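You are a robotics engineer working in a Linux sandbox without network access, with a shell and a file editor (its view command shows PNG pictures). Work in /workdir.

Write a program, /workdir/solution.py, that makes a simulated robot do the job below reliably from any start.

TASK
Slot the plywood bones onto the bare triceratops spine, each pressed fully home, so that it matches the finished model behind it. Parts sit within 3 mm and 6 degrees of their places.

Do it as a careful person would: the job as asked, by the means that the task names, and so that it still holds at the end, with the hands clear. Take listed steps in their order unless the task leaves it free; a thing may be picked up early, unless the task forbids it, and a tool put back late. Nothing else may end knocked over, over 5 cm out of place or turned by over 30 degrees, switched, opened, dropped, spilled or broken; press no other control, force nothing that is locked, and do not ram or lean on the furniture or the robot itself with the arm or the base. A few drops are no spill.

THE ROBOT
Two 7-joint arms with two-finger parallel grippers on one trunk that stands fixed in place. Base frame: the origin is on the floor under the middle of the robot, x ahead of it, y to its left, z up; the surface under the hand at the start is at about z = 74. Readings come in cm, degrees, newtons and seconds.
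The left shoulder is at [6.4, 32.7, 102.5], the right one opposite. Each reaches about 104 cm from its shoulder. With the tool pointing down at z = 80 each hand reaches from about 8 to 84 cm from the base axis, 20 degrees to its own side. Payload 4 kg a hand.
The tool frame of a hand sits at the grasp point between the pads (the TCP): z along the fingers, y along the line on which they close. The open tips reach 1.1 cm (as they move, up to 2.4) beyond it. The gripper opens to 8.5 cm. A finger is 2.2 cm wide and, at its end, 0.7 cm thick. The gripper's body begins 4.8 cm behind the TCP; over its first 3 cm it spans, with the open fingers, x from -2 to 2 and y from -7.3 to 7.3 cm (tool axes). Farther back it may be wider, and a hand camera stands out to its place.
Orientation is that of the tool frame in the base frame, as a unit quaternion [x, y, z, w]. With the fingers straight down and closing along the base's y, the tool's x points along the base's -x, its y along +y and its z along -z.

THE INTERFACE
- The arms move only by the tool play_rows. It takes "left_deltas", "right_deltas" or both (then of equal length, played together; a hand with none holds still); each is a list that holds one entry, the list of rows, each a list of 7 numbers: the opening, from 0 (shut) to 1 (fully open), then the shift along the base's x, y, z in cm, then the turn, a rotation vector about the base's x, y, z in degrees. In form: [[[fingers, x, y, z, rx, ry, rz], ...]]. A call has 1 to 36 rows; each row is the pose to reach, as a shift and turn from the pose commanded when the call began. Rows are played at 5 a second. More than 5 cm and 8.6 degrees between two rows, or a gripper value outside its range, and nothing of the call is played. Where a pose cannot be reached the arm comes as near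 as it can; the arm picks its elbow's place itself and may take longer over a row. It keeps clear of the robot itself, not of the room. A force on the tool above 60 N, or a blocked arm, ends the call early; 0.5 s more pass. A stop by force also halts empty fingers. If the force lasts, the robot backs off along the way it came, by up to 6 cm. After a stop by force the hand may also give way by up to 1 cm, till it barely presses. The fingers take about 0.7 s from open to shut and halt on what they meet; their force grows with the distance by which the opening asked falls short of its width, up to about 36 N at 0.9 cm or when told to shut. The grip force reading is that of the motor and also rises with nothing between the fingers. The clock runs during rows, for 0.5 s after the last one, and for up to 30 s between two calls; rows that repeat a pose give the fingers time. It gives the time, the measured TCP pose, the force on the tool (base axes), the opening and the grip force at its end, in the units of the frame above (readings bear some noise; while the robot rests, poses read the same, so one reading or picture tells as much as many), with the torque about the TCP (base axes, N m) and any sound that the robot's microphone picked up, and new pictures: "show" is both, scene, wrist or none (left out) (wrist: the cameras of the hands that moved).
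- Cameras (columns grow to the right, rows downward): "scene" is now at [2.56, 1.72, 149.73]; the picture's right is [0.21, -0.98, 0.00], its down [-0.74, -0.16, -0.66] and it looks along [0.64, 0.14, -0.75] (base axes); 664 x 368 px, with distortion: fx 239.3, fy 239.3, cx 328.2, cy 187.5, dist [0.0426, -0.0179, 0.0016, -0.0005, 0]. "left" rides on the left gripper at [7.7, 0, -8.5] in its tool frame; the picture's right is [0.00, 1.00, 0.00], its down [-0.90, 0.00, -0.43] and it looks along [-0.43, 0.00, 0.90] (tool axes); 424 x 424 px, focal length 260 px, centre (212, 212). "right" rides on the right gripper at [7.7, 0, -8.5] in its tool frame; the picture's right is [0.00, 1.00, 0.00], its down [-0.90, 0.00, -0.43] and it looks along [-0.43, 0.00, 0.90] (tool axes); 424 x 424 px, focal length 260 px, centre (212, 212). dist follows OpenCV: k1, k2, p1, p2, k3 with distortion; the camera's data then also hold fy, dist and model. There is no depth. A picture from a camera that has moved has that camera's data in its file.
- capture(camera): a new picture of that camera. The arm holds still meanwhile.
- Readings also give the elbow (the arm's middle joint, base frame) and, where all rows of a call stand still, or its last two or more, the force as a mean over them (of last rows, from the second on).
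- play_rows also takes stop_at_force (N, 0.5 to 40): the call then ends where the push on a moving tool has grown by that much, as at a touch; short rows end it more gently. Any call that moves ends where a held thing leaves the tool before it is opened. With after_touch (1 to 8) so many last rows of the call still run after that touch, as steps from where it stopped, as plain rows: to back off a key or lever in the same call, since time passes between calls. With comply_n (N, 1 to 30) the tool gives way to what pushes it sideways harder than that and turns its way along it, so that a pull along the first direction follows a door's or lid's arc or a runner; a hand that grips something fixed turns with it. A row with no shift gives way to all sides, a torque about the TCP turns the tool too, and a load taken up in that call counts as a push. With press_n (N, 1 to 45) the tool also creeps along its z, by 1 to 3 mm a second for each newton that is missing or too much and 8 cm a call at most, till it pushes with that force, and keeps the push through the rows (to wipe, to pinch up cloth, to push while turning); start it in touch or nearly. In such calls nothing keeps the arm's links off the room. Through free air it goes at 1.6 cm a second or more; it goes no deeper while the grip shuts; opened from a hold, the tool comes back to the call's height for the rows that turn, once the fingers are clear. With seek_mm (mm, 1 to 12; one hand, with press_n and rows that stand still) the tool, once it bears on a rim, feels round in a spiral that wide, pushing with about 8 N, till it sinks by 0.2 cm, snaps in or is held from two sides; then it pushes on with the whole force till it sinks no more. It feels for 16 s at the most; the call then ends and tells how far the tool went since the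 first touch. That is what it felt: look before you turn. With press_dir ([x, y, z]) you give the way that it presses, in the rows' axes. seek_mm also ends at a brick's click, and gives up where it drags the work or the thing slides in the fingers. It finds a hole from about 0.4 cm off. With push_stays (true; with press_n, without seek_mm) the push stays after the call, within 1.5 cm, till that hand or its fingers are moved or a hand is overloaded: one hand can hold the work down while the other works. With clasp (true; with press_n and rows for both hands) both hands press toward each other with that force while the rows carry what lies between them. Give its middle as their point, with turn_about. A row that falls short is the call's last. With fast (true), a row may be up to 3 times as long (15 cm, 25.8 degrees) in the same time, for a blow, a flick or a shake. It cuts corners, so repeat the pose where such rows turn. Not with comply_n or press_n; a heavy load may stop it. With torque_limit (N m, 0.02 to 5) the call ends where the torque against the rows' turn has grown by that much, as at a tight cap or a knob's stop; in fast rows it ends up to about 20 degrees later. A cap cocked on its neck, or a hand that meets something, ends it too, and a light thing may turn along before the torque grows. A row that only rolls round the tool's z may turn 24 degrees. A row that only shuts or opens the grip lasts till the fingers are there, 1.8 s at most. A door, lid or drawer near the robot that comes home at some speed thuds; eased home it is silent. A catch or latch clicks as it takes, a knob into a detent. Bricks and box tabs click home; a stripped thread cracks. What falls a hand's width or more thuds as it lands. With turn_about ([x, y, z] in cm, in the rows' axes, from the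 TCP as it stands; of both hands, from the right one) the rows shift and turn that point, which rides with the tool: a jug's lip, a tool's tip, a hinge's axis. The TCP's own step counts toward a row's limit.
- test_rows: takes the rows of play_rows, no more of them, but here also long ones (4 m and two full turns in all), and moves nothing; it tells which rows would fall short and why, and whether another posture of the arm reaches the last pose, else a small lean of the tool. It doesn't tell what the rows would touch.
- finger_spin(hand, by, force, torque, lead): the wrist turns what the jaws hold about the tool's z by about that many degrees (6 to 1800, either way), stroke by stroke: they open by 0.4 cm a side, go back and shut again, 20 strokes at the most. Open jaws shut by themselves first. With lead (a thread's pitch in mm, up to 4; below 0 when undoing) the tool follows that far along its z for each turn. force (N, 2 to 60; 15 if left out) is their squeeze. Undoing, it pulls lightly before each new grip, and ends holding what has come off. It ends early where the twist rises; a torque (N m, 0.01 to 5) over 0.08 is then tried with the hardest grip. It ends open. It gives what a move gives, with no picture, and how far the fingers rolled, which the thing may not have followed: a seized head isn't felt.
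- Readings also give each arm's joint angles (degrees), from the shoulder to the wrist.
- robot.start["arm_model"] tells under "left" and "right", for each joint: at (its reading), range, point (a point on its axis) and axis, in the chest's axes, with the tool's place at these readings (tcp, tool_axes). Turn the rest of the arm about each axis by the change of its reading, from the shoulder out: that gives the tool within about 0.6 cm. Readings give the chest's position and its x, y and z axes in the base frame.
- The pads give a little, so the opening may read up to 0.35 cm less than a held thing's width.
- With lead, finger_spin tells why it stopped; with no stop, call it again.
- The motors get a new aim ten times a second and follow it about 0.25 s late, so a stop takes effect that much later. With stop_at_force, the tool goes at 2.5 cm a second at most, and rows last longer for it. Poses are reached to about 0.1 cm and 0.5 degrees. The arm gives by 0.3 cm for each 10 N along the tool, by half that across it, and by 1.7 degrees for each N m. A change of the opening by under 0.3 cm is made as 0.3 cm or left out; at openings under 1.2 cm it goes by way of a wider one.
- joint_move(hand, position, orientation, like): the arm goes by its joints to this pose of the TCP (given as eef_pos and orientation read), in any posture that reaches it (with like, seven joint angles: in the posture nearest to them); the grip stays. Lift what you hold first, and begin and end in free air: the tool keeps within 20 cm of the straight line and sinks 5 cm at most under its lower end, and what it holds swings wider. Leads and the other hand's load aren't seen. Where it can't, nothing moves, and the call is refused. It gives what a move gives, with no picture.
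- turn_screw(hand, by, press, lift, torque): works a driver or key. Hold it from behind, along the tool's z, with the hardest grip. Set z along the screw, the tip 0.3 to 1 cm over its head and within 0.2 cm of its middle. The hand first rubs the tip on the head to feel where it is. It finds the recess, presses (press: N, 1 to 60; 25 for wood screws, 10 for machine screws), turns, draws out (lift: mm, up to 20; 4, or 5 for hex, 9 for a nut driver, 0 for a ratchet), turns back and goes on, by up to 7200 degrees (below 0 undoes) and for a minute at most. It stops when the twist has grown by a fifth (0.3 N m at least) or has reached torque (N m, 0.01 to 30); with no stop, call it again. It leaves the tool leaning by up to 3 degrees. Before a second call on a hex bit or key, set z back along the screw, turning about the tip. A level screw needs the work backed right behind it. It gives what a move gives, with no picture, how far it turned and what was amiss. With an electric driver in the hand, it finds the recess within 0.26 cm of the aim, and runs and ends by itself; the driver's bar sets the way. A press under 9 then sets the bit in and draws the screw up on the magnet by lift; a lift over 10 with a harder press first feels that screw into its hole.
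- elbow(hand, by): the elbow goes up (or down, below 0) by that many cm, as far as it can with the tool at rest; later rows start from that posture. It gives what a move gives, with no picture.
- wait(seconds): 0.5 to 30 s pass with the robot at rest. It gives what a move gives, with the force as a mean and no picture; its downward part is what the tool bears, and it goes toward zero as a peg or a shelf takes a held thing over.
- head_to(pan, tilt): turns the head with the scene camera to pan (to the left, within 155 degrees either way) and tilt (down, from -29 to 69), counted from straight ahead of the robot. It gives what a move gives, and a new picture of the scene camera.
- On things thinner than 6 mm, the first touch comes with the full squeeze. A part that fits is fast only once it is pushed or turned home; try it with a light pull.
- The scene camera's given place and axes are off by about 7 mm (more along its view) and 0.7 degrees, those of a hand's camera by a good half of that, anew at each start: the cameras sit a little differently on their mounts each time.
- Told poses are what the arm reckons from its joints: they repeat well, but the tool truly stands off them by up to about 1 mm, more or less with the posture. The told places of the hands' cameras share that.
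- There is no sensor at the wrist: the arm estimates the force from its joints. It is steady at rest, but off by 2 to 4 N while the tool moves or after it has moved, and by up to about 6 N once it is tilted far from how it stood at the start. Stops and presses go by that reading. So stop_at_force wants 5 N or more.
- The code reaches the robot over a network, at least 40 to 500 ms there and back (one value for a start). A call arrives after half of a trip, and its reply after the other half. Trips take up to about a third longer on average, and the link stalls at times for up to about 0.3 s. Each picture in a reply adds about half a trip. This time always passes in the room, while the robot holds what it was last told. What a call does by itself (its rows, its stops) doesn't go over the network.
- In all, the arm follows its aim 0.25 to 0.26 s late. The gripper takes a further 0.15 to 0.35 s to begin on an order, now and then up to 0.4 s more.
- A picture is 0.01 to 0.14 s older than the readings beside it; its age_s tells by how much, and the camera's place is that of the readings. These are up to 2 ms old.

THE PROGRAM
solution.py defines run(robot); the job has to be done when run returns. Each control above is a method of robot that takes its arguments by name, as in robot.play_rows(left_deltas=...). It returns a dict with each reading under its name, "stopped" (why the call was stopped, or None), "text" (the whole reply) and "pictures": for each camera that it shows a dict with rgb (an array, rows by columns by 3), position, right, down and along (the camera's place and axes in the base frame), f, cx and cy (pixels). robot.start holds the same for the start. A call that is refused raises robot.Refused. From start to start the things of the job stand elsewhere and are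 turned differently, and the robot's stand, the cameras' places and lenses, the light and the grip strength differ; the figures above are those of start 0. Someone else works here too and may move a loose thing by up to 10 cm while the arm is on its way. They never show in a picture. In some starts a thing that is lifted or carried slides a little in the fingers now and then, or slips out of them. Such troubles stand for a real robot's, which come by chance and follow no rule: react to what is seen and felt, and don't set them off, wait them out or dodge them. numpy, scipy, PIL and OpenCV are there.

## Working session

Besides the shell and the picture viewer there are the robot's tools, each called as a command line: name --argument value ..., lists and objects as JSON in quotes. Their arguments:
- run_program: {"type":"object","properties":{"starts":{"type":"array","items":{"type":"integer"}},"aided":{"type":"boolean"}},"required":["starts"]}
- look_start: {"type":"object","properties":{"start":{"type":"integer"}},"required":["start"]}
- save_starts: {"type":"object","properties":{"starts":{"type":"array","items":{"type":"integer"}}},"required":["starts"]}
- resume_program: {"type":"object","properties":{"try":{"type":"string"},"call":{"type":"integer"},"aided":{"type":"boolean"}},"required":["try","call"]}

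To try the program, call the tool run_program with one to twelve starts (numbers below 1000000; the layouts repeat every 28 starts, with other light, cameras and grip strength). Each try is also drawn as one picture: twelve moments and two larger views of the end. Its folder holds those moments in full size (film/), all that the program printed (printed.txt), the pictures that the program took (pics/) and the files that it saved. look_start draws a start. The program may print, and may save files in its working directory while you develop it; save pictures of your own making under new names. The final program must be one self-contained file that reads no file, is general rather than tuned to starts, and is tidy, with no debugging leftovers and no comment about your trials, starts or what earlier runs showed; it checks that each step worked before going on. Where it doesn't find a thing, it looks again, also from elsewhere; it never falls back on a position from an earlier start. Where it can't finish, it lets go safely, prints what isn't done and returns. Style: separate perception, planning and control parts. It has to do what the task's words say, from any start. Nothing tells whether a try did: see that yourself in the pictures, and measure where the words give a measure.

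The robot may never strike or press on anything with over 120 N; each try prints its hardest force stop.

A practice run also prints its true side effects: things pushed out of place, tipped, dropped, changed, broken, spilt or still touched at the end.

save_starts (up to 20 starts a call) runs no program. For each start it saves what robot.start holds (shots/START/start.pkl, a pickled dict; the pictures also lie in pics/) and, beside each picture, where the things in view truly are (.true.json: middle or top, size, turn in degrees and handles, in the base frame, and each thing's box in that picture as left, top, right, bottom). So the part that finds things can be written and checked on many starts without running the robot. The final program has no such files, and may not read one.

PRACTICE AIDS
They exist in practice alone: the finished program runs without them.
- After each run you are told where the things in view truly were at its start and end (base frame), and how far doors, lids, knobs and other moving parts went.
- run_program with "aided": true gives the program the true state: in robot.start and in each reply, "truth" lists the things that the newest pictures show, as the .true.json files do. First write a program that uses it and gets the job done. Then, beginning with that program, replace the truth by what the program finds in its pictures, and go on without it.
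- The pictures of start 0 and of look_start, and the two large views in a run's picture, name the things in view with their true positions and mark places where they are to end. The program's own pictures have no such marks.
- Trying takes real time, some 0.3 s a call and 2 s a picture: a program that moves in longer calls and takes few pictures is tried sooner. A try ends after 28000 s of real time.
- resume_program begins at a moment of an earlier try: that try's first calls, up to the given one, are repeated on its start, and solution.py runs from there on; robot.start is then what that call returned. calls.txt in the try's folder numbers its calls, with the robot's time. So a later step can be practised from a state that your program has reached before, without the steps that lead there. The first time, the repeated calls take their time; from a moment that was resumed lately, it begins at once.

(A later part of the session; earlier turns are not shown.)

```bash
cd /workdir && sed -n 331,600p src/60_job.py; cat dev/debug.py dev/d2.py dev/d4.py dev/d5.py
```

```text
    def set_down(self, piece):
        """Lays a held piece on the table."""
        arm = piece.carrier
        tool = free_place(self.world, arm, piece)
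        self.travel(arm, tool)
        arm.feel(descent(self.world, arm, tool))
        arm.open(min(arm.width + 4, FULL_GAP))
        piece.pass_to(self.world.nowhere)
        self.get_clear(arm)

    # ---- changing the grasp

    def can_seat(self, piece):
        return (piece.seat is not None
                and seat_cost(self.world, piece.carrier, piece, held_grasp(piece), piece.seat) < np.inf)

    def hand_over(self, piece, grasp, frame):
        """Brings a held piece to a pose, where the other hand takes it with that grasp."""
        giver, taker = piece.carrier, self.partner(piece.carrier)
        self.park(taker)
        self.travel(giver, frame @ inverse(piece.link.pose))
        taker.open(grasp.gap)
        views = [self.look(giver)]
        for tool in stand_offs(taker, piece, grasp):
            self.travel(taker, tool)
            views.append(self.look(taker))
        if not gauge_held(self.world, piece, views, held_grasp(piece).width == PLY):
            self.park(taker)
            self.set_down(piece)
            raise Trouble("it is not to be seen how it lies in the hand")
        held, tool = held_grasp(piece), piece.pose @ grasp.tool
        if not hands_fit(held, grasp, 0.25) or taker.model.strain(tool) == np.inf:
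            return
        leaver = taker
        if (taker.follow(taker.line(tool @ pose((0, 0, -5.5))), 2.0) and taker.feel(taker.line(tool))
                and taker.grasp(grasp.width)):
            leaver, piece.seat = giver, None
            piece.put(taker, inverse(grasp.tool))
        leaver.open((held if leaver is giver else grasp).gap)
        leaver.follow(leaver.line(leaver.aim @ pose((0, 0, -6)), leaver.aim @ pose((0, 0, -STAND_OFF))), 1.5)
        self.park(leaver)
        if leaver is taker:
            raise Trouble("the other hand could not take it over")

    def regrasp(self, step):
        """Passes a piece from hand to hand until it is held in a way that suits its seat."""
        piece = step.piece
        relay = Relay(self.world, self.arms, piece, step.seat)
        for attempt in range(5):
            cost, grasp, frame = relay.plan(piece.carrier, held_grasp(piece))
            if grasp is None:
                break
            self.hand_over(piece, grasp, frame)
        cost, piece.seat = best_seat(self.world, piece.carrier, piece, held_grasp(piece), step.seat)
        if cost == np.inf:
            self.set_down(piece)
            raise Trouble("it cannot be seated the way it is held")

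    # ---- putting it on the spine

    def carrier_of(self, kind):
        """The mounted bone that a leg of that kind hangs on, or None."""
        return next((step.piece for step in self.steps if step.done and step.kind == CARRIERS[kind][0]), None)

    def home(self, piece):
        """The tool's pose when the piece that it holds is home."""
        seat = piece.seat
        if piece.kind in CARRIERS:
            bone = self.carrier_of(piece.kind)
            seat = bone.link.pose @ inverse(bone.seat) @ seat
        return self.world.spine.link.pose @ seat @ inverse(piece.link.pose)

    def watch(self, arm, piece):
        """Brings the other hand to where it sees the held piece over its place."""
        other, home = self.partner(arm), self.home(piece)
        seated = home @ piece.link.pose
        target = transform(seated, slot_end(piece.kind)) + UP * 2.5
        obstacles = [arm.model.spheres(tool) for tool in (arm.aim, home)]
        other.gap = FULL_GAP
        for attempt in range(2):
            for preference, distances in ((facing(seated[:3, 1], 28), (26, 31, 36)), (anywhere, (30, 38, 46))):
                tool = vantage(self.world, other, target, distances, preference, obstacles)
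                if tool is not None:
                    return self.travel(other, tool)
            self.park(other)
        raise Trouble("there is no view of its place")

    def measure(self, arm, piece):
        """Measures the held piece and the spine. A piece whose pose in the hand is not to be seen is laid down."""
        other = self.partner(arm)
        views = self.look(arm), self.look(other)
        if piece.kind == "frill" and in_slot(self.world, piece, piece.seat) is None:
            gauge_spin(self.world, piece, *views)
        rating = gauge(self.world, piece, *views)
        if rating < SURE and any(locate(self.world, self.world.spine, view, ARM_PLAY) for view in views[::-1]):
            rating = gauge(self.world, piece, *views)
            if not rating and not gauge_held(self.world, piece, views, True):
                self.park(other)
                self.set_down(piece)
        elif not rating:
            self.park(arm)
            self.find(other, self.world.spine)
        if not rating:
            raise Trouble("it and its place are not both to be seen")

    def hover(self, arm, piece):
        """Lowers a held piece to just over its slot."""
        aside = np.zeros(3)
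        if piece.kind in CARRIERS:
            aside = -0.6 * np.sign(SLOT_ENDS[piece.kind][0]) * self.world.spine.link.pose[:3, 0]
        for attempt in range(4):
            was = self.home(piece)
            self.travel(arm, shifted(was, aside))
            self.watch(arm, piece)
            self.measure(arm, piece)
            if not self.can_seat(piece):
                raise Trouble("the grasp does not suit its seat")
            if np.all(np.array(separation(was, self.home(piece))) < (2, 20)):
                break
        if not arm.feel(descent(self.world, arm, shifted(self.home(piece), aside + UP * LOW_HOVER))):
            raise Trouble("it met something on its way down")

    def press(self, step, arm, home):
        """Presses a piece down and notes whether it snaps. Tells whether it went into its slot."""
        self.rig.snapped = False
        try:
            return arm.press(home)
        finally:
            step.snapped = step.snapped or self.rig.snapped

    def insert(self, step):
        """Feeds a piece from over its slot into it and presses it home. One that will not go in is laid down."""
        piece, arm = step.piece, step.piece.carrier
        for attempt in range(4):
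            for look in range(3):
                was = self.home(piece)
                self.measure(arm, piece)
                change = separation(was, self.home(piece))[0]
                if change < 0.35:
                    break
                if change > 2:
                    raise Trouble("it is no longer over its slot")
                arm.feel(arm.line(shifted(self.home(piece), UP * LOW_HOVER)))
            home = self.home(piece)
            if self.press(step, arm, home) or step.snapped:
                return
            arm.follow(arm.line(shifted(arm.tool, UP * (home[2, 3] + LOW_HOVER - arm.tool[2, 3]))), 0.8)
        self.set_down(piece)
        raise Trouble("it does not go into its slot")

    def sits_home(self, arm, piece, tolerance):
        """Takes a hand away from a piece. Tells whether the other hand's camera shows that in its seat."""
        other = self.partner(arm)
        self.withdraw(arm)
        seen = gauge_seated(self.world, piece, self.look(other))
        if not seen:
            self.park(arm)
            view = self.look_at(other, piece.middle, facing(piece.pose[:3, 1], 38), (26, 31, 36))
            seen = view and gauge_seated(self.world, piece, view)
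        return seen and np.all(np.array(separation(piece.link.pose, piece.seat)) < tolerance)

    def release(self, step):
        """Lets go of a piece in its slot, presses on its top unless it has snapped, and checks that it is home."""
        piece, arm = step.piece, step.piece.carrier
        arm.open(RELEASE_GAP)
        piece.put(self.world.spine, piece.seat)
        if not step.snapped and self.sits_home(arm, piece, (0.6, 7)):
            plan = plan_push(self.world, arm, piece)
            if plan and self.poise(plan):
                self.press(step, arm, plan.tool)
        if not step.snapped:
            raise Trouble("it has not snapped home")
        if not self.sits_home(arm, piece, (0.2, 4)):
            raise Trouble("it is not seen to be home")

    # ---- the whole

    def advance(self, step):
        """Carries a step on from wherever its piece is."""
        if step.piece is None:
            self.take(step)
        piece = step.piece
        if piece.carrier in (self.world.nowhere, self.world.spine):
            piece.pass_to(self.world.nowhere)
            self.search(step)
        if piece.carrier is self.world.table:
            piece.seat = in_slot(self.world, piece, step.seat)
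            if step.snapped and piece.seat is not None:
                step.done = True
                return piece.put(self.world.spine, piece.seat)
            self.pick_up(step)
        if not self.can_seat(piece):
            self.regrasp(step)
        if in_slot(self.world, piece, step.seat) is None:
            self.hover(piece.carrier, piece)
        else:
            self.watch(piece.carrier, piece)
        self.insert(step)
        self.release(step)
        step.done = True

    def recover(self):
        """After trouble: notes what the hands no longer hold, and gets them clear of things."""
        for arm in self.arms:
            arm.aim = arm.link.pose = arm.tool
            if not (arm.holding and self.world.on(arm)):
                for piece in self.world.on(arm):
                    piece.pass_to(self.world.nowhere)
                if arm.gap == 0:
                    arm.open(max(arm.width, PLY) + PICK_GAP - PLY)
        for arm in self.arms:
            self.get_clear(arm)
        self.untwist()

    def persist(self, name, action, attempts):
        """Tries an action again and again. Tells whether it worked."""
        for attempt in range(attempts):
            try:
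                if attempt:
                    self.recover()
                action()
                return True
            except Exception as trouble:
                print(f"{name}: {trouble}")
                if isinstance(trouble, Stuck):
                    break
        return False

    def get_ready(self):
        for arm in self.arms:
            self.straighten(arm)
        self.overview()
        for arm in self.arms:
            if not arm.calibrated:
                self.prepare(arm)
        self.steps = [Step(kind, seat) for kind, seat in seats(self.read_model())]
        self.make_room()

    def empty_hands(self):
        self.recover()
        for arm in self.arms:
            for piece in self.world.on(arm):
                self.set_down(piece)
        for arm in self.arms:
            self.straighten(arm)

    def is_due(self, step, last_round):
        """A leg waits for the bone that it hangs on, and the frill for the forelegs, whose way it bars."""
        if step.done or step.kind in CARRIERS and not self.carrier_of(step.kind):
            return False
        return step.kind != "frill" or last_round or all(leg.done for leg in self.steps if leg.kind == "foreleg")

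    def run(self):
        if not self.persist("getting ready", self.get_ready, 4):
            print("Not done: no piece has been put on the spine.")
        for last_round, step in itertools.product((False, False, True), self.steps):
            action = functools.partial(self.advance, step)
            if self.is_due(step, last_round) and not self.persist(step.kind, action, ATTEMPTS):
                self.persist("letting go", self.empty_hands, 3)
        self.persist("parking", lambda: [self.park(arm) for arm in self.arms], 3)
        for step in self.steps:
            if not step.done:
                print(f"Not done: a {step.kind} is not on the spine.")


def run(robot):
    Job(robot).run()


# ---------------------------------------------------------------- development logging
import pickle as _pickle, time as _time, traceback as _tb
np.set_printoptions(suppress=True, linewidth=220, precision=2)
_LOG = []
_STATE = {"depth": 0, "truth": {}, "n": 0, "job": None}


def _say(*a):
    line = "  " * _STATE["depth"] + " ".join(str(x) for x in a)
    if _STATE.get("replay"):
        print(line, flush=True)
    else:
        with open("trace.txt", "a") as f:
            f.write(line + "\n")


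def _name(x):
    for k in ("hand", "kind", "name"):
        if isinstance(getattr(x, k, None), str):
            return getattr(x, k)
    if isinstance(x, np.ndarray) and x.shape == (4, 4):
        return str(x[:3, 3].round(1))
    return x if isinstance(x, (str, int, float, bool, type(None))) else ""


def _wrap(owner, name, after=None):
    get = owner.__getitem__ if isinstance(owner, dict) else lambda n: getattr(owner, n)
    try:
        f = get(name)
    except (KeyError, AttributeError):
        return

    def g(*a, **k):
        _say(">", name, *[_name(x) for x in a])
        _STATE["depth"] += 1
        t = _time.process_time()
        try:
            r = f(*a, **k)
            if after:
                after(r, *a)
            if isinstance(r, (bool, np.bool_)) or _time.process_time() - t > 3:
                _say("=", _name(r), f"cpu {_time.process_time() - t:.1f}")
            return r
        except Trouble as e:
            _say("TROUBLE", e)
            raise
        except Exception:
            _say("CRASH", _tb.format_exc()[-900:])
            raise
        finally:
            _STATE["depth"] -= 1
    if isinstance(owner, dict):
        owner[name] = g
    else:
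        setattr(owner, name, g)


_call = Rig.call


def _logged_call(self, name, **k):
    try:
        r = _call(self, name, **k)
    except Trouble as e:
        _LOG.append((name, k, "refused " + str(e)))
        _say("REFUSED", name, e)
        raise
    _LOG.append((name, k, r))
    _STATE["n"] += 1
    for t in r.get("truth") or []:
        _STATE["truth"].setdefault(t["name"], []).append(t)
    _STATE["now"] = r.get("truth") or _STATE.get("now")
    heard = [l for l in r["text"].split("\n") if "heard" in l]
    if name in ("play_rows", "joint_move", "wait", "elbow"):
        hands = [h for h in HANDS if h + "_deltas" in k or k.get("hand") == h]
        for h in hands:
            n = len(k.get(h + "_deltas", [[]])[0])
            _say(f"#{_STATE['n']} t{r['t']:.0f} {h[0]} {n}r" + name * (n == 0), np.array(r[h + "_eef_pos"]), "F", np.array(r[h + "_contact_force"]), "gap", r[h + "_finger_gap"],
                 np.round(r[h + "_joint angles"]).astype(int).tolist(), "STOP " + str(r["stopped"]) if r["stopped"] else "", *heard)
    else:
        _say(f"#{_STATE['n']} {name}", k if name != "test_rows" else r["text"], *heard)
    return r


Rig.call = _logged_call
_best_fit = best_fit


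def best_fit(scenes, freedom, guesses, rate, *more):
    ratings = []

    def rated(found):
        ratings.append(rate(found))
        return ratings[-1]
    r = _best_fit(scenes, freedom, guesses, rated, *more)
    _say("fit", np.round(ratings, 2), "slack", *[deviation(np.eye(4), v.slack.pose) for v, _ in scenes if v.slack in freedom])
    _STATE["scenes"] = scenes
    if _STATE.get("hook"):
        _STATE["hook"](scenes, ratings)
    return r


def _board(b):
    p = b.link.pose
    c = transform(p, (-0.575, 0, 0)) if b.name in ("spine", "finished model") else p[:3, 3]
    true = [t for t in _STATE.get("now") or [] if t["name"].endswith(b.name)]
    extra = ("ERR", c[:2] - true[0]["centre"][:2], round(wrapped(bearing(p[:, 0]) - true[0]["yaw"]), 1)) if true else ()
    _say(b.name, c, round(bearing(p[:, 0]), 1), *extra)


def _after_gauge(r, world, piece, own, other):
    _board(world.spine)
    job = _STATE["job"]
    _say("grip", deviation(_STATE["grip"], piece.link.pose), "mounted", *[deviation(b.seat, b.link.pose)[3:].round(1) for b in world.on(world.spine)[:2]])
    _say("piece off seat", deviation(job.home(piece) @ piece.link.pose @ pose(slot_end(piece.kind)), piece.pose @ pose(slot_end(piece.kind))))


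def _after_pick(r, job, step):
    piece = step.piece
    if piece.carrier in job.arms:
        grasp = inverse(piece.link.pose)
        _STATE["grip"] = piece.link.pose.copy()
        _say("holds", piece.kind, piece.carrier.hand, "tilt", round(np.degrees(np.arccos(-grasp[2, 2]))), "tool in piece", grasp[:3, 3], "pad", round(pad_area(piece.plate, grasp), 1))


def _true(piece):
    true = [t for t in _STATE.get("now") or [] if t["name"].endswith(piece.kind)]
    if not true:
        return "no truth"
    t = min(true, key=lambda t: np.linalg.norm(piece.middle - t["centre"]))
    return f"ERR {piece.middle - t['centre']} tilt {np.degrees(np.arccos(piece.pose[2, 2])):.0f}/{t.get('tilt')}"


def _grasp(g):
    return f"{'face' if g.width == PLY else 'edge'} w{g.width:.1f} wk{g.weakness:.1f} at {g.tool[:3, 3]} fwd {g.tool[:3, 2]}"


def _after_held(r, world, piece, views, by_faces):
    _say("in hand", deviation(_STATE["grip"], piece.link.pose), _true(piece))
    _STATE["grip"] = piece.link.pose.copy()


_G = globals()
_view_init, _locate_stray, _plan_pickup, _CASES = View.__init__, locate_stray, plan_pickup, []


def _keeping_init(self, picture, mount):
    _view_init(self, picture, mount)
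    self._picture, self._truth = picture, _STATE.get("now")


def _case(what, w, piece, **more):
    true = {}
    _CASES.append(dict(what=what, n=_STATE["n"], boards={b.name: b.link.pose.copy() for b in w.boards}, table=w.table_top, index=w.pieces.index(piece),
                       pieces=[(p.kind, getattr(p.carrier, "name", None) or p.carrier.hand, p.link.pose.copy(), p.seat) for p in w.pieces], **more))
    _pickle.dump(_CASES, open(_STATE.get("folder", ".") + "/cases.pkl", "wb"))


def locate_stray(world, piece, clues, lost_at, usual):
    r = _locate_stray(world, piece, clues, lost_at, usual)
    _case("stray", world, piece, lost_at=lost_at, usual=usual, rating=r,
          views=[dict(picture=c.view._picture, mount=c.view.chain[1].pose, mask=c.view.mask, truth=c.view._truth) for c in clues])
    return r


def plan_pickup(world, arms, piece, seat, failed):
    _case("pickup", world, piece, seat=seat, failed=list(failed))
    return _plan_pickup(world, arms, piece, seat, failed)


View.__init__ = _keeping_init
_wrap(_G, "locate", lambda r, w, b, *a: _board(b))
_wrap(_G, "survey", lambda r, w, *v: [_board(b) for b in w.boards])
_wrap(_G, "calibrate", lambda r, w, m, s: (_say("mount", deviation(np.eye(4), m.pose)), [_board(b) for b in {b for _, b, _ in s}]))
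_wrap(_G, "rib_evidence", lambda r, *a: _say({"".join(x[0] for x in k): round(v) for k, v in r.items()}))
_wrap(_G, "gauge", _after_gauge)
_wrap(_G, "gauge_spin")
_wrap(_G, "gauge_seated", lambda r, w, p, v: _say("seated", deviation(p.seat, p.link.pose)))
_wrap(Job, "take", _after_pick)
_wrap(Job, "pick_up", _after_pick)
_wrap(Job, "hand_over", lambda r, job, piece, *a: _STATE.update(grip=piece.link.pose.copy()))
_wrap(_G, "gauge_held", _after_held)
_wrap(_G, "locate_stray", lambda r, w, p, *a: _say(f"stray {r:.2f}", p.middle, "normal", p.pose[:3, 1], _true(p)))
_wrap(_G, "plan_pickup", lambda r, *a: r and _say(r.arm.hand, f"cost {r.cost:.1f}", _grasp(r.grasp), "dir", r.tool[:3, 2], "in", r.entry, "out", r.leave))
_relay_plan = Relay.plan


def _logged_plan(self, arm, held, *a, **k):
    r = _relay_plan(self, arm, held, *a, **k)
    if not a:
        _say(f"relay {r[0]:.1f}", r[1] and _grasp(r[1]), *[(r[2] @ g.tool)[:3, 2] for g in (held, r[1]) if r[1]])
    return r


Relay.plan = _logged_plan
for _n in [n for n in vars(Job) if not n.startswith("_") and n not in ("take", "pick_up", "hand_over", "measure", "run", "partner", "home", "look", "travel",
                                                                    "park", "can_seat", "carrier_of", "look_at", "persist", "press")]:
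    _wrap(Job, _n)
_wrap(Arm, "press")
for _n in ("plan_drag", "plan_push"):
    _wrap(_G, _n, lambda r, *a: _say(*((r.arm.hand, f"cost {r.cost:.1f}", "tip", transform(r.tool, UP * 2.44), "dir", r.tool[:3, 2], "in", r.entry, "by", r.leave) if r else ["none"])))
_wrap(_G, "plan_slide", lambda r, *a: r and _say(r[0].name, r[1][:3, 3] - r[0].link.pose[:3, 3], deviation(r[0].link.pose, r[1])[5], r[2].hand, r[3][:3, 3]))


def print(*a, _print=print, **k):
    if not _STATE.get("replay"):
        _say("PRINT", *a)
    _print(*a, **k)


def run(robot):
    job = _STATE["job"] = Job(robot)
    _STATE["now"] = robot.start.get("truth")
    try:
        job.run()
    except Exception:
        _say(_tb.format_exc()); print(_tb.format_exc()[-300:])
    finally:
        print("done", sum(s.done for s in job.steps), "CPU", round(_time.process_time()), "calls", _STATE["n"], "t", job.rig.reading["t"])
        if not _STATE.get("replay"):
            _pickle.dump((robot.start, _LOG), open("log.pkl", "wb"))
# practice only: lets pieces go on the way, to practise getting them back
DROP_CHANCE = 0.3
_play, _take = Arm.play, Job.take


def _dropping_take(self, step):
    if "rng" not in _STATE:
        _STATE["rng"] = np.random.default_rng(int(self.rig.reading["t"] * 1000))
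    rng = _STATE["rng"]
    _STATE["fuse"] = None
    _take(self, step)
    if rng.random() < DROP_CHANCE:
        _STATE["fuse"] = int(rng.choice([rng.integers(1, 9), rng.integers(1, 30)]))


def _dropping_play(self, poses, **options):
    if self.width and _STATE.get("fuse") is not None:
        if _STATE["fuse"] < len(poses[:30]) and not options:
            cut, _STATE["fuse"] = _STATE["fuse"], None
            poses = (poses + poses[-1:] * 3)[:cut + 3]
            rows = [np.r_[0.2 * (i >= cut), t[:3, 3] - self.aim[:3, 3], turn_vector(t[:3, :3] @ self.aim[:3, :3].T)].tolist() for i, t in enumerate(poses)]
            _say("DROP")
            self.rig.call("play_rows", **{self.hand + "_deltas": [rows + rows[-1:] * 2]})
            self.aim = self.link.pose = self.tool
            return _play(self, [self.aim] * 3)
        _STATE["fuse"] = max(_STATE["fuse"] - len(poses), 0)
    return _play(self, poses, **options)


Job.take, Arm.play = _dropping_take, _dropping_play
# practice only: falsifies the believed places, which is the same as if someone had moved the boards
_d4 = {"blind": 0}
_sight4, _hover4, _measure4, _take4 = Job.sight, Job.hover, Job.measure, Job.take


def _rng4(job):
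    if "rng" not in _d4:
        _d4["rng"] = np.random.default_rng(int(job.rig.reading["t"] * 1000))
    return _d4["rng"]


def _falsify(job, board):
    rng, was = _rng4(job), board.link.pose
    for _ in range(50):
        new = shifted(was, rng.uniform(3, 10) * turn(UP * rng.uniform(0, 360))[:, 0]) @ pose(yaw=rng.normal(0, 4))
        board.link.pose = new
        others = cKDTree(cloud([b for o in job.world.boards if o is not board for b in o.fixed[:2]] + [job.world.plinth])[:, :2])
        if others.query(cloud(board.fixed[:2])[:, :2])[0].min() > 2 and new[0, 3] < max(was[0, 3] + 1, 64):
            _say("DROP moved", board.name, (new - was)[:2, 3])
            return True
    board.link.pose = was
    return False


def _sight(self, arm, board, tool):
    r = _sight4(self, arm, board, tool)
    if r and _d4.pop("armed", False):
        _falsify(self, board)
    return r


def _take(self, step):
    luck = _rng4(self).random()
    _d4["armed"], _d4["spine"] = luck < 0.15, 0.15 < luck < 0.33
    return _take4(self, step)


def _hover(self, arm, piece):
    if _d4.pop("spine", False) and _falsify(self, self.world.spine):
        _d4["blind"] = int(_rng4(self).integers(0, 3))
        _say("DROP blind", _d4["blind"])
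    return _hover4(self, arm, piece)


def _measure(self, arm, piece):
    if _d4["blind"]:
        _d4["blind"] -= 1
        return
    return _measure4(self, arm, piece)


Job.sight, Job.hover, Job.measure, Job.take = _sight, _hover, _measure, _take
# practice only: lets pieces go on the way, to practise getting them back
DROP_CHANCE = 0.3
_play, _take = Arm.play, Job.take


def _dropping_take(self, step):
    if "rng" not in _STATE:
        _STATE["rng"] = np.random.default_rng(int(self.rig.reading["t"] * 1000))
    rng = _STATE["rng"]
    _STATE["fuse"] = None
    _take(self, step)
    if rng.random() < (1 if step.kind == "frill" else 0.12):
        _STATE["fuse"] = int(rng.choice([rng.integers(1, 9), rng.integers(1, 30)]))


def _dropping_play(self, poses, **options):
    if self.width and _STATE.get("fuse") is not None:
        if _STATE["fuse"] < len(poses[:30]) and not options:
            cut, _STATE["fuse"] = _STATE["fuse"], None
            poses = (poses + poses[-1:] * 3)[:cut + 3]
            rows = [np.r_[0.2 * (i >= cut), t[:3, 3] - self.aim[:3, 3], turn_vector(t[:3, :3] @ self.aim[:3, :3].T)].tolist() for i, t in enumerate(poses)]
            _say("DROP")
            self.rig.call("play_rows", **{self.hand + "_deltas": [rows + rows[-1:] * 2]})
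            self.aim = self.link.pose = self.tool
            return _play(self, [self.aim] * 3)
        _STATE["fuse"] = max(_STATE["fuse"] - len(poses), 0)
    return _play(self, poses, **options)


Job.take, Arm.play = _dropping_take, _dropping_play
```

```bash
cd /workdir && cat src/40_planning.py
```

```text
# ======================================================================================
# Planning: postures, paths, viewpoints and grasps
# ======================================================================================

POINTING_DOWN = np.diag([1.0, -1.0, -1.0])
CEILING = TABLE_HEIGHT + 17.5
PICK_GAP, RELEASE_GAP = 2.0, 1.5
LOW_HOVER = JOINT_OVERLAP + 0.5
PARK_POSTURE = (-33, 5, 0, 100, 0, 75, 0)
ARM_CLEARANCE = 2.0
MOST_SLIDE = 4.2
AWKWARD, IMPOSSIBLE = 3.2, 30
# For each of an arm's limits, the share of the way there that is kept free for what later measurements change.
LIMIT_MARGINS = np.array([0.18, 0.06, 0.04, 0.08, 0.1, 0.03])


def tool_axes(yaw, lean=(0, 0, 0)):
    return turn(lean) @ turn(UP * yaw) @ POINTING_DOWN


def leaning_axes(angles, yaw_step):
    """(angle, axes) of the tool at all yaws, pointing down or leaning by these angles to any side."""
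    leans = [np.zeros(3)] + [angle * turn(UP * side)[0] for angle in angles for side in range(0, 360, 30)]
    return [(np.linalg.norm(lean), tool_axes(yaw, lean)) for yaw in range(0, 360, yaw_step) for lean in leans]


def yaw_and_lean(tool):
    along = tool[:3, 2]
    axis = np.cross(-UP, along)
    lean = unit(axis) * np.degrees(np.arctan2(np.linalg.norm(axis), -along[2]))
    return bearing(turn(-lean) @ tool[:3, 0]), lean


def signed_angle(a, b, axis):
    return np.degrees(np.arctan2(np.cross(a, b) @ axis, a @ b))


class ArmModel:
    """An arm with its elbow up, for judging which tool poses suit it."""

    def __init__(self, start, hand):
        model = start["arm_model"][hand]
        points = np.array(model["point"] + [model["tcp"]], float)
        self.upper, self.fore, self.hand = np.linalg.norm(np.diff(points[[1, 3, 5, 7]], axis=0), axis=1)
        self.shoulder = np.array(start["chest position"]) + (*points[0, :2], points[1, 2])
        self.reach = self.upper + self.fore - 0.6
        outward = np.copysign(PARK_POSTURE[0], self.shoulder[1])
        self.park = pose(self.shoulder + turn(UP * outward) @ (35, 0, 2.5), tool_axes(outward))

    def wrist(self, tool):
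        return tool[:3, 3] - self.hand * tool[:3, 2]

    def stretch(self, tool):
        return np.linalg.norm(self.wrist(tool) - self.shoulder)

    def heading(self, point):
        return bearing(point - self.shoulder)

    def elbow(self, tool):
        line = self.wrist(tool) - self.shoulder
        span = min(np.linalg.norm(line), self.reach)
        along, line = (span ** 2 + self.upper ** 2 - self.fore ** 2) / (2 * span), unit(line)
        return self.shoulder + along * line + np.sqrt(max(self.upper ** 2 - along ** 2, 0)) * unit(UP - line[2] * line)

    def wrist_angles(self, tool):
        """The forearm's twist, the wrist's bend and the hand's roll."""
        wrist = self.wrist(tool)
        forearm = unit(wrist - self.elbow(tool))
        hinge = unit(np.cross(forearm, tool[:3, 2]))
        return (signed_angle(unit(np.cross(UP, wrist - self.shoulder)), hinge, forearm),
                signed_angle(forearm, tool[:3, 2], hinge), signed_angle(-hinge, tool[:3, 1], tool[:3, 2]))

    def strain(self, tool):
        """0 for an easy pose, more toward the arm's limits, much more right at them, and infinite beyond."""
        stretch = self.stretch(tool)
        if not 31 < stretch <= self.reach or np.linalg.norm(self.wrist(tool)[:2]) < 29:
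            return np.inf
        twist, bend, roll = np.abs(self.wrist_angles(tool))
        if twist > 100 or not 12 < bend < 112 or roll > 152:
            return np.inf
        excess = np.array([(stretch - self.reach + 4) / 4, (38 - stretch) / 7, (twist - 60) / 40, (30 - bend) / 18,
                           (bend - 100) / 12, (roll - 95) / 57])
        return float(np.sum(excess.clip(0) ** 2 + 3 * (1 + (excess - 1) / LIMIT_MARGINS).clip(0) ** 2))

    def eased(self, tool, pivot, slack=0.0):
        """The pose, leaned about a pivot as little as brings it within reach."""
        axis = unit(np.cross(self.wrist(tool) - pivot, self.shoulder - self.wrist(tool)))
        for angle in np.arange(0, 45, 0.5):
            leaned = turned_about(tool, axis * angle, pivot)
            if self.stretch(leaned) <= self.reach - slack:
                break
        return leaned

    def spheres(self, tool):
        """The arm and hand as centres and radii."""
        elbow, wrist = self.elbow(tool), self.wrist(tool)
        hand = transform(tool, [(0, 0, -24), (0, 0, -17), (5, 0, -15), (0, 0, -9), (7.5, 0, -10), (0, 3.5, -5),
                                (0, -3.5, -5), (0, 0, 0)])
        centres = np.vstack([np.linspace(self.shoulder, elbow, 7), np.linspace(elbow, wrist, 6), hand])
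        return centres, np.r_[[6.5] * 7, [5.5] * 6, 5, 5, 5, 6, 3.5, 3.5, 3.5, 4]


def sphere_gap(first, second):
    distances = np.linalg.norm(first[0][:, None] - second[0], axis=2)
    return (distances - first[1][:, None] - second[1]).min()


def cloud(bodies):
    return np.vstack([transform(body.pose, body.plate.cloud) for body in bodies] + [np.zeros((0, 3))])


def line_path(model, start, goal, pivot):
    """Closely spaced poses from start to goal, turning the way that the wrist can.

    pivot is a point of the tool; the tool leans about it where the arm would not reach.
    """
    (yaw, lean), (last_yaw, last_lean) = yaw_and_lean(start), yaw_and_lean(goal)
    first, last = transform(start, pivot), transform(goal, pivot)
    slack = min(model.reach - max(model.stretch(start), model.stretch(goal)), 1.0)
    spacing, options = np.clip(np.linalg.norm(last - first) / 12, 0.25, 0.74), []
    for swing in wrapped(last_yaw - yaw) * np.ones(2) - (0, np.copysign(360, wrapped(last_yaw - yaw))):
        turning = np.hypot(swing, np.linalg.norm(last_lean - lean))
        count = int(max(np.linalg.norm(last - first) / spacing, turning / 1.8)) + 1
        path = []
        for share in np.arange(1, count + 1) / count:
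            point = first + share * (last - first)
            axes = tool_axes(yaw + share * swing, lean + share * (last_lean - lean))
            path.append(model.eased(pose(point - axes @ pivot, axes), point, min(slack, 1.0) - 0.01))
        rolls = np.unwrap([model.wrist_angles(tool)[2] for tool in [start] + path[::-5][::-1]], period=360)
        options.append((np.abs(rolls).max(), path))
        if options[0][0] < 165:
            break
    return min(options, key=by_first)[1]


def thinned(start, path, stride):
    """As few of the poses as leave no step longer than the stride or wider than a row allows."""
    kept = [start]
    for tool, following in zip(path, path[1:] + [None]):
        if following is None or np.any(np.array(separation(kept[-1], following)) > (stride, 7.5)):
            kept.append(tool)
    return kept[1:]


def load_points(world, arm):
    """The corners of what a hand holds, in the tool's frame; the fingertips if it is empty."""
    return np.vstack([UP * tip_reach(PLY)] + [transform(piece.link.pose, piece.plate.points) for piece in world.on(arm)])


def raised(world, arm, tool, ceiling=CEILING):
    """The pose straight above this one at which the hand and its load clear everything."""
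    load = load_points(world, arm)
    lowest = min(arm.shape.lowest(tool), transform(tool, load)[:, 2].min())
    tool = shifted(tool, UP * max(ceiling - lowest, 0))
    return arm.model.eased(tool, transform(tool, far_end(load)))


def far_end(load):
    return load[load[:, 2] > load[:, 2].max() - 1].mean(0)


def route(world, arm, start, goal):
    """Paths up from the start, across, and down to the goal or to the ceiling over it."""
    pivot, shape = far_end(load_points(world, arm)), arm.shape
    tall = cloud(world.model.fixed if world.model.found else [])
    for ceiling in CEILING + np.array([0, 5, 10]):
        stops = [start, raised(world, arm, start, ceiling), raised(world, arm, goal, ceiling), raised(world, arm, goal)]
        legs = [line_path(arm.model, a, b, pivot) for a, b in zip(stops, stops[1:]) if max(separation(a, b)) > 0.02]
        if all(shape.clearance(tool, tall) > 2 for tool in sum(legs, [])[::3]):
            break
    return legs


def descent(world, arm, goal):
    """Paths to the point over a goal at the tool's present height, and straight down from there."""
    pivot = far_end(load_points(world, arm))
    above = shifted(goal, UP * (transform(arm.aim, pivot) - transform(goal, pivot))[2])
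    above = arm.model.eased(above, transform(above, pivot))
    return [line_path(arm.model, a, b, pivot) for a, b in ((arm.aim, above), (above, goal))]


def arm_gap(model, legs, spheres):
    """How near an arm comes to the other's spheres along these paths."""
    return min([sphere_gap(model.spheres(tool), spheres) for tool in sum(legs, [])[::-2]], default=np.inf)


def vantage(world, arm, target, distances, preference, obstacles=()):
    """The best viewpoint that an arm can get to and away from, or None.

    obstacles are the other arm's spheres as it stands, and as it is going to stand.
    """
    things = cloud([body for body in world.bodies() if body not in world.on(arm)])
    model, shape = arm.model, arm.shape
    free = (tool for tool in viewpoints(model, target, distances, preference, arm.aim)
            if shape.lowest(tool) >= CEILING and shape.clearance(tool, things) > 2.5
            and all(arm_gap(model, [[tool]], spheres) > ARM_CLEARANCE + 1.5 for spheres in obstacles))
    for tool in itertools.islice(free, 25):
        there_and_back = route(world, arm, arm.aim, tool) + route(world, arm, tool, model.park)
        if all(arm_gap(model, there_and_back, spheres) > ARM_CLEARANCE for spheres in obstacles[:1]):
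            return tool
    return None


def viewpoints(model, target, distances, preference, near):
    """Tool poses whose camera looks at the target, the best and nearest first.

    preference(direction, tool) rates a direction of view; less is better.
    """
    rated = []
    for lean, axes in leaning_axes((12, 24, 34, 44), 15):
        direction = axes @ CAMERA_AXES[:, 2]
        for rank, distance in enumerate(distances):
            tool = pose(target - distance * direction - axes @ CAMERA_PLACE, axes)
            cost = preference(direction, tool)
            if cost < np.inf:
                way = np.linalg.norm(tool[:3, 3] - near[:3, 3]) / 150 + np.linalg.norm(axes - near[:3, :3]) / 8
                rated.append((cost + model.strain(tool) + 0.3 * rank + lean / 200 + way, tool))
    return [tool for cost, tool in sorted(rated, key=by_first) if cost < np.inf]


def facing(normal, elevation):
    """Prefers views of a face with that normal from about that many degrees above."""
    def preference(direction, _):
        squareness, steepness = abs(unit(direction[:2]) @ normal[:2]), np.degrees(np.arcsin(-direction[2]))
        if squareness < 0.55 or abs(steepness - elevation) > 16:
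            return np.inf
        return 5 * (1 - min(squareness, 0.92)) ** 2 + ((steepness - elevation) / 16) ** 2
    return preference


def anywhere(direction, _):
    """Prefers flat views, from any side."""
    return 3 * direction[2] ** 2


def along(wanted):
    """Prefers views in about that direction."""
    def preference(direction, _):
        return np.inf if direction @ wanted < 0.9 else 40 * (1 - direction @ wanted)
    return preference


def from_above(model, roll):
    """Prefers steep views with the hand rolled by that much."""
    def preference(direction, tool):
        return np.inf if direction[2] > -0.7 else ((model.wrist_angles(tool)[2] - roll) / 25) ** 2
    return preference


def pad_area(plate, tool):
    """How much of the plate lies between the pads, with the tool's pose given in the plate's frame."""
    local = transform(inverse(tool), plate.dots)
    beyond = local[:, 2] - tip_reach(PLY)
    return np.sum((np.abs(local[:, 0]) < 1.1) & (beyond < 0) & (beyond > -3.8)) * DOT_SPACING ** 2


def pinch(tip, tilt, camera_side):
    """The tool's pose, in a plate's frame, with the fingertips at that point of its faces."""
    axes = turn((0, tilt, 0)) @ tool_axes(90 - 90 * camera_side)
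    return pose(np.asarray(tip) - tip_reach(PLY) * axes[:, 2], axes)


@functools.cache
def face_grasps(kind, tilt, camera_side):
    """Ways to pinch a piece from above, as (weakness, tool in the piece's frame); the firmest first."""
    plate, grasps = SHAPES[kind], []
    if kind in CARRIERS:
        x, z = SLOT_ENDS[kind]
        for aside, above in itertools.product(np.arange(1.5, 3.7, 0.25), np.arange(-1.6, 1.0, 0.35)):
            tool = pinch((x - np.sign(x) * aside, 0, z + above), tilt, camera_side)
            grasps.append((pad_area(plate, tool), 0.3 * (aside - 1.5), tool))
    else:
        forward = turn((0, tilt, 0)) @ -UP
        for depth in (1.8, 1.3, 0.8) if kind == "frill" else (0.9, 0.7, 0.5, 0.3):
            tool = pinch(UP * (plate.high[2] - 0.8) + depth * forward, tilt, camera_side)
            grasps.append((pad_area(plate, tool), 0, tool))
    ample = 5.0 if kind in CARRIERS else 2.5
    rated = [(lever + 3 * max(1 - area / ample, 0) ** 2 - area / 100, tool) for area, lever, tool in grasps if area > 1.2]
    return sorted(rated, key=by_first)


def surroundings(bodies, frame):
    """Bodies as seen from a frame, in a form that can be a key."""
    return tuple((body.plate, tuple(np.round(inverse(frame) @ body.pose, 2).ravel())) for body in bodies)


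@functools.lru_cache(64)
def surrounding_cloud(around):
    return np.vstack([transform(np.reshape(frame, (4, 4)), plate.cloud) for plate, frame in around])


@functools.cache
def fitting_grasp(kind, tilt, camera_side, at_start, at_seat):
    """The firmest grasp that leaves the fingers room in both surroundings, or None."""
    for weakness, tool in face_grasps(kind, tilt, camera_side):
        if (hand_shape(RELEASE_GAP).clearance(tool, surrounding_cloud(at_seat)) > 0.22
                and hand_shape(PICK_GAP).clearance(tool, surrounding_cloud(at_start)) > 0.3):
            return weakness, tool
    return None


class Transfer:
    """A way to take a piece to its seat: which arm, and the tool in the piece's frame."""

    def __init__(self, piece, arm, grasp, seat, cost):
        self.piece, self.arm, self.grasp, self.seat, self.cost = piece, arm, grasp, seat, cost


def work_strain(model, tool, rise):
    """The strain of working at a pose and straight above it."""
    strain = model.strain(tool)
    return max(strain, model.strain(shifted(tool, UP * rise))) if strain < np.inf else strain


def has_room(world, tool, board, margin=0.8, held=None):
    """Whether a hand at work on one board keeps clear of what stands on the others or lies about."""
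    others = cloud([body for each in world.boards + [world.table] if each is not board
                    for body in world.group(each) if body is not held])
    return hand_shape(PICK_GAP).clearance(tool, others) > margin


def plan_transfer(world, arms, piece, seat):
    """The easiest way to take a piece from where it stands to its seat, or None."""
    start, spine, best = piece.pose, world.spine.link.pose, None
    at_start = surroundings([body for body in world.group(piece.carrier) if body is not piece], start)
    ends = [(end, surroundings(world.group(world.spine), spine @ end)) for end in equivalents(piece.kind, seat)]
    for tilt, side in itertools.product(sorted(range(-45, 46, 5), key=abs), (1, -1)):
        leaning = (tilt / 22) ** 2 + abs(tilt) / 60 + 0.3 * (tilt * side > 0)
        for end, at_seat in ends:
            fitting = (best is None or leaning < best.cost) and fitting_grasp(piece.kind, tilt, side, at_start, at_seat)
            for arm in arms if fitting else ():
                weakness, grasp = fitting
                pick, place = start @ grasp, spine @ end @ grasp
                cost = (leaning + weakness + work_strain(arm.model, pick, HOLDER_DEPTH + 0.4)
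                        + work_strain(arm.model, place, LOW_HOVER))
                if (cost < (best.cost if best else np.inf)
                        and has_room(world, pick, piece.carrier) and has_room(world, place, world.spine)):
                    best = Transfer(piece, arm, grasp, end, cost)
    return best


def stock(world, kind):
    return [piece for piece in world.pieces if piece.kind == kind and piece.carrier in world.holders]


def plan_step(world, arms, kind, seat):
    """The easiest transfer of any piece of that kind from a holder, or None."""
    plans = [plan_transfer(world, arms, piece, seat) for piece in stock(world, kind)]
    return min(filter(None, plans), key=lambda plan: plan.cost, default=None)


def outlook(world, arms, steps, chosen=None):
    """What the steps (or the chosen ones among them) would cost, done one after another."""
    before = [(piece, piece.carrier, piece.link.pose) for piece in world.pieces]
    costs = {}
    for index, (kind, seat) in enumerate(steps):
        plan = None
        if chosen is None or index in chosen:
            plan = plan_step(world, arms, kind, seat)
            costs[index] = plan.cost if plan else IMPOSSIBLE
        (plan.piece if plan else stock(world, kind)[0]).put(world.spine, plan.seat if plan else seat)
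    for piece, carrier, frame in before:
        piece.put(carrier, frame)
    return costs


def slide_goals(world, board):
    """Poses near a board's own place to which it can be slid without touching another."""
    others = cKDTree(cloud([body for each in world.boards if each is not board for body in each.fixed[:2]])[:, :2])
    footprint = transform(board.fixed[0].chain[1].pose, board.fixed[0].plate.cloud)
    for direction, angle in itertools.product(range(90, 271, 30), (0, -20, 20)):
        goal = shifted(board.origin @ pose(yaw=angle), MOST_SLIDE * turn(UP * direction)[:, 0])
        points = transform(goal, footprint)
        if others.query(points[:, :2])[0].min() > 3 and world.inside_table(points).min() > 3:
            yield goal


def handles(world, board):
    """Tool poses, in a board's frame, that pinch something by which it can be slid."""
    for tilt, side in itertools.product((0, -10, 10, -20, 20, -30, 30), (1, -1)):
        if board is world.spine:
            yield from (pinch((x, 0, z), tilt, side) for x, z in ((0, 10.4), (-2.8, 10.5), (-12.8, 8.6), (11.3, 8.2)))
        else:
            yield from (piece.link.pose @ tool for piece in world.on(board)
                        for _, tool in face_grasps(piece.kind, tilt, side)[:1])


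def plan_handle(world, arms, board, goal):
    """The arm and handle with which to slide a board to that pose, or None."""
    options = [(work_strain(arm.model, board.link.pose @ handle, 2) + work_strain(arm.model, goal @ handle, 2)
                + np.linalg.norm(handle[:2, 3]) / 6 + 6 * (1 + handle[2, 2]), arm, handle)
               for handle in handles(world, board) for arm in arms]
    own = transform(inverse(board.link.pose), cloud(world.group(board)))
    for cost, arm, handle in sorted(options, key=by_first):
        if (cost < np.inf and hand_shape(PICK_GAP).clearance(handle, own) > 0.35
                and all(has_room(world, place @ handle, board) for place in (board.link.pose, goal))):
            return arm, handle
    return None


def plan_slide(world, arms, steps):
    """Where a step is out of easy reach: (board, goal, arm, handle) of a slide that helps, or None."""
    costs = outlook(world, arms, steps)
    hard = [index for index, cost in costs.items() if cost > AWKWARD]
    if not hard:
        return None

    def cost_with(board, goal, chosen=None):
        was, board.link.pose = board.link.pose, goal
        total = sum(outlook(world, arms, steps, chosen).values())
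        board.link.pose = was
        return total + separation(board.origin, goal)[1] / 40

    kinds = {steps[index][0] for index in hard}
    boards = [world.spine] + [board for board in world.holders if any(piece.kind in kinds for piece in world.on(board))]
    slides = sorted(((board, goal) for board in boards for goal in slide_goals(world, board)),
                    key=lambda slide: cost_with(*slide, hard))
    for total, board, goal in sorted(((cost_with(*slide), *slide) for slide in slides[:5]), key=by_first):
        handle = total < sum(costs.values()) - 2 and plan_handle(world, arms, board, goal)
        if handle:
            return board, goal, *handle
    return None
```

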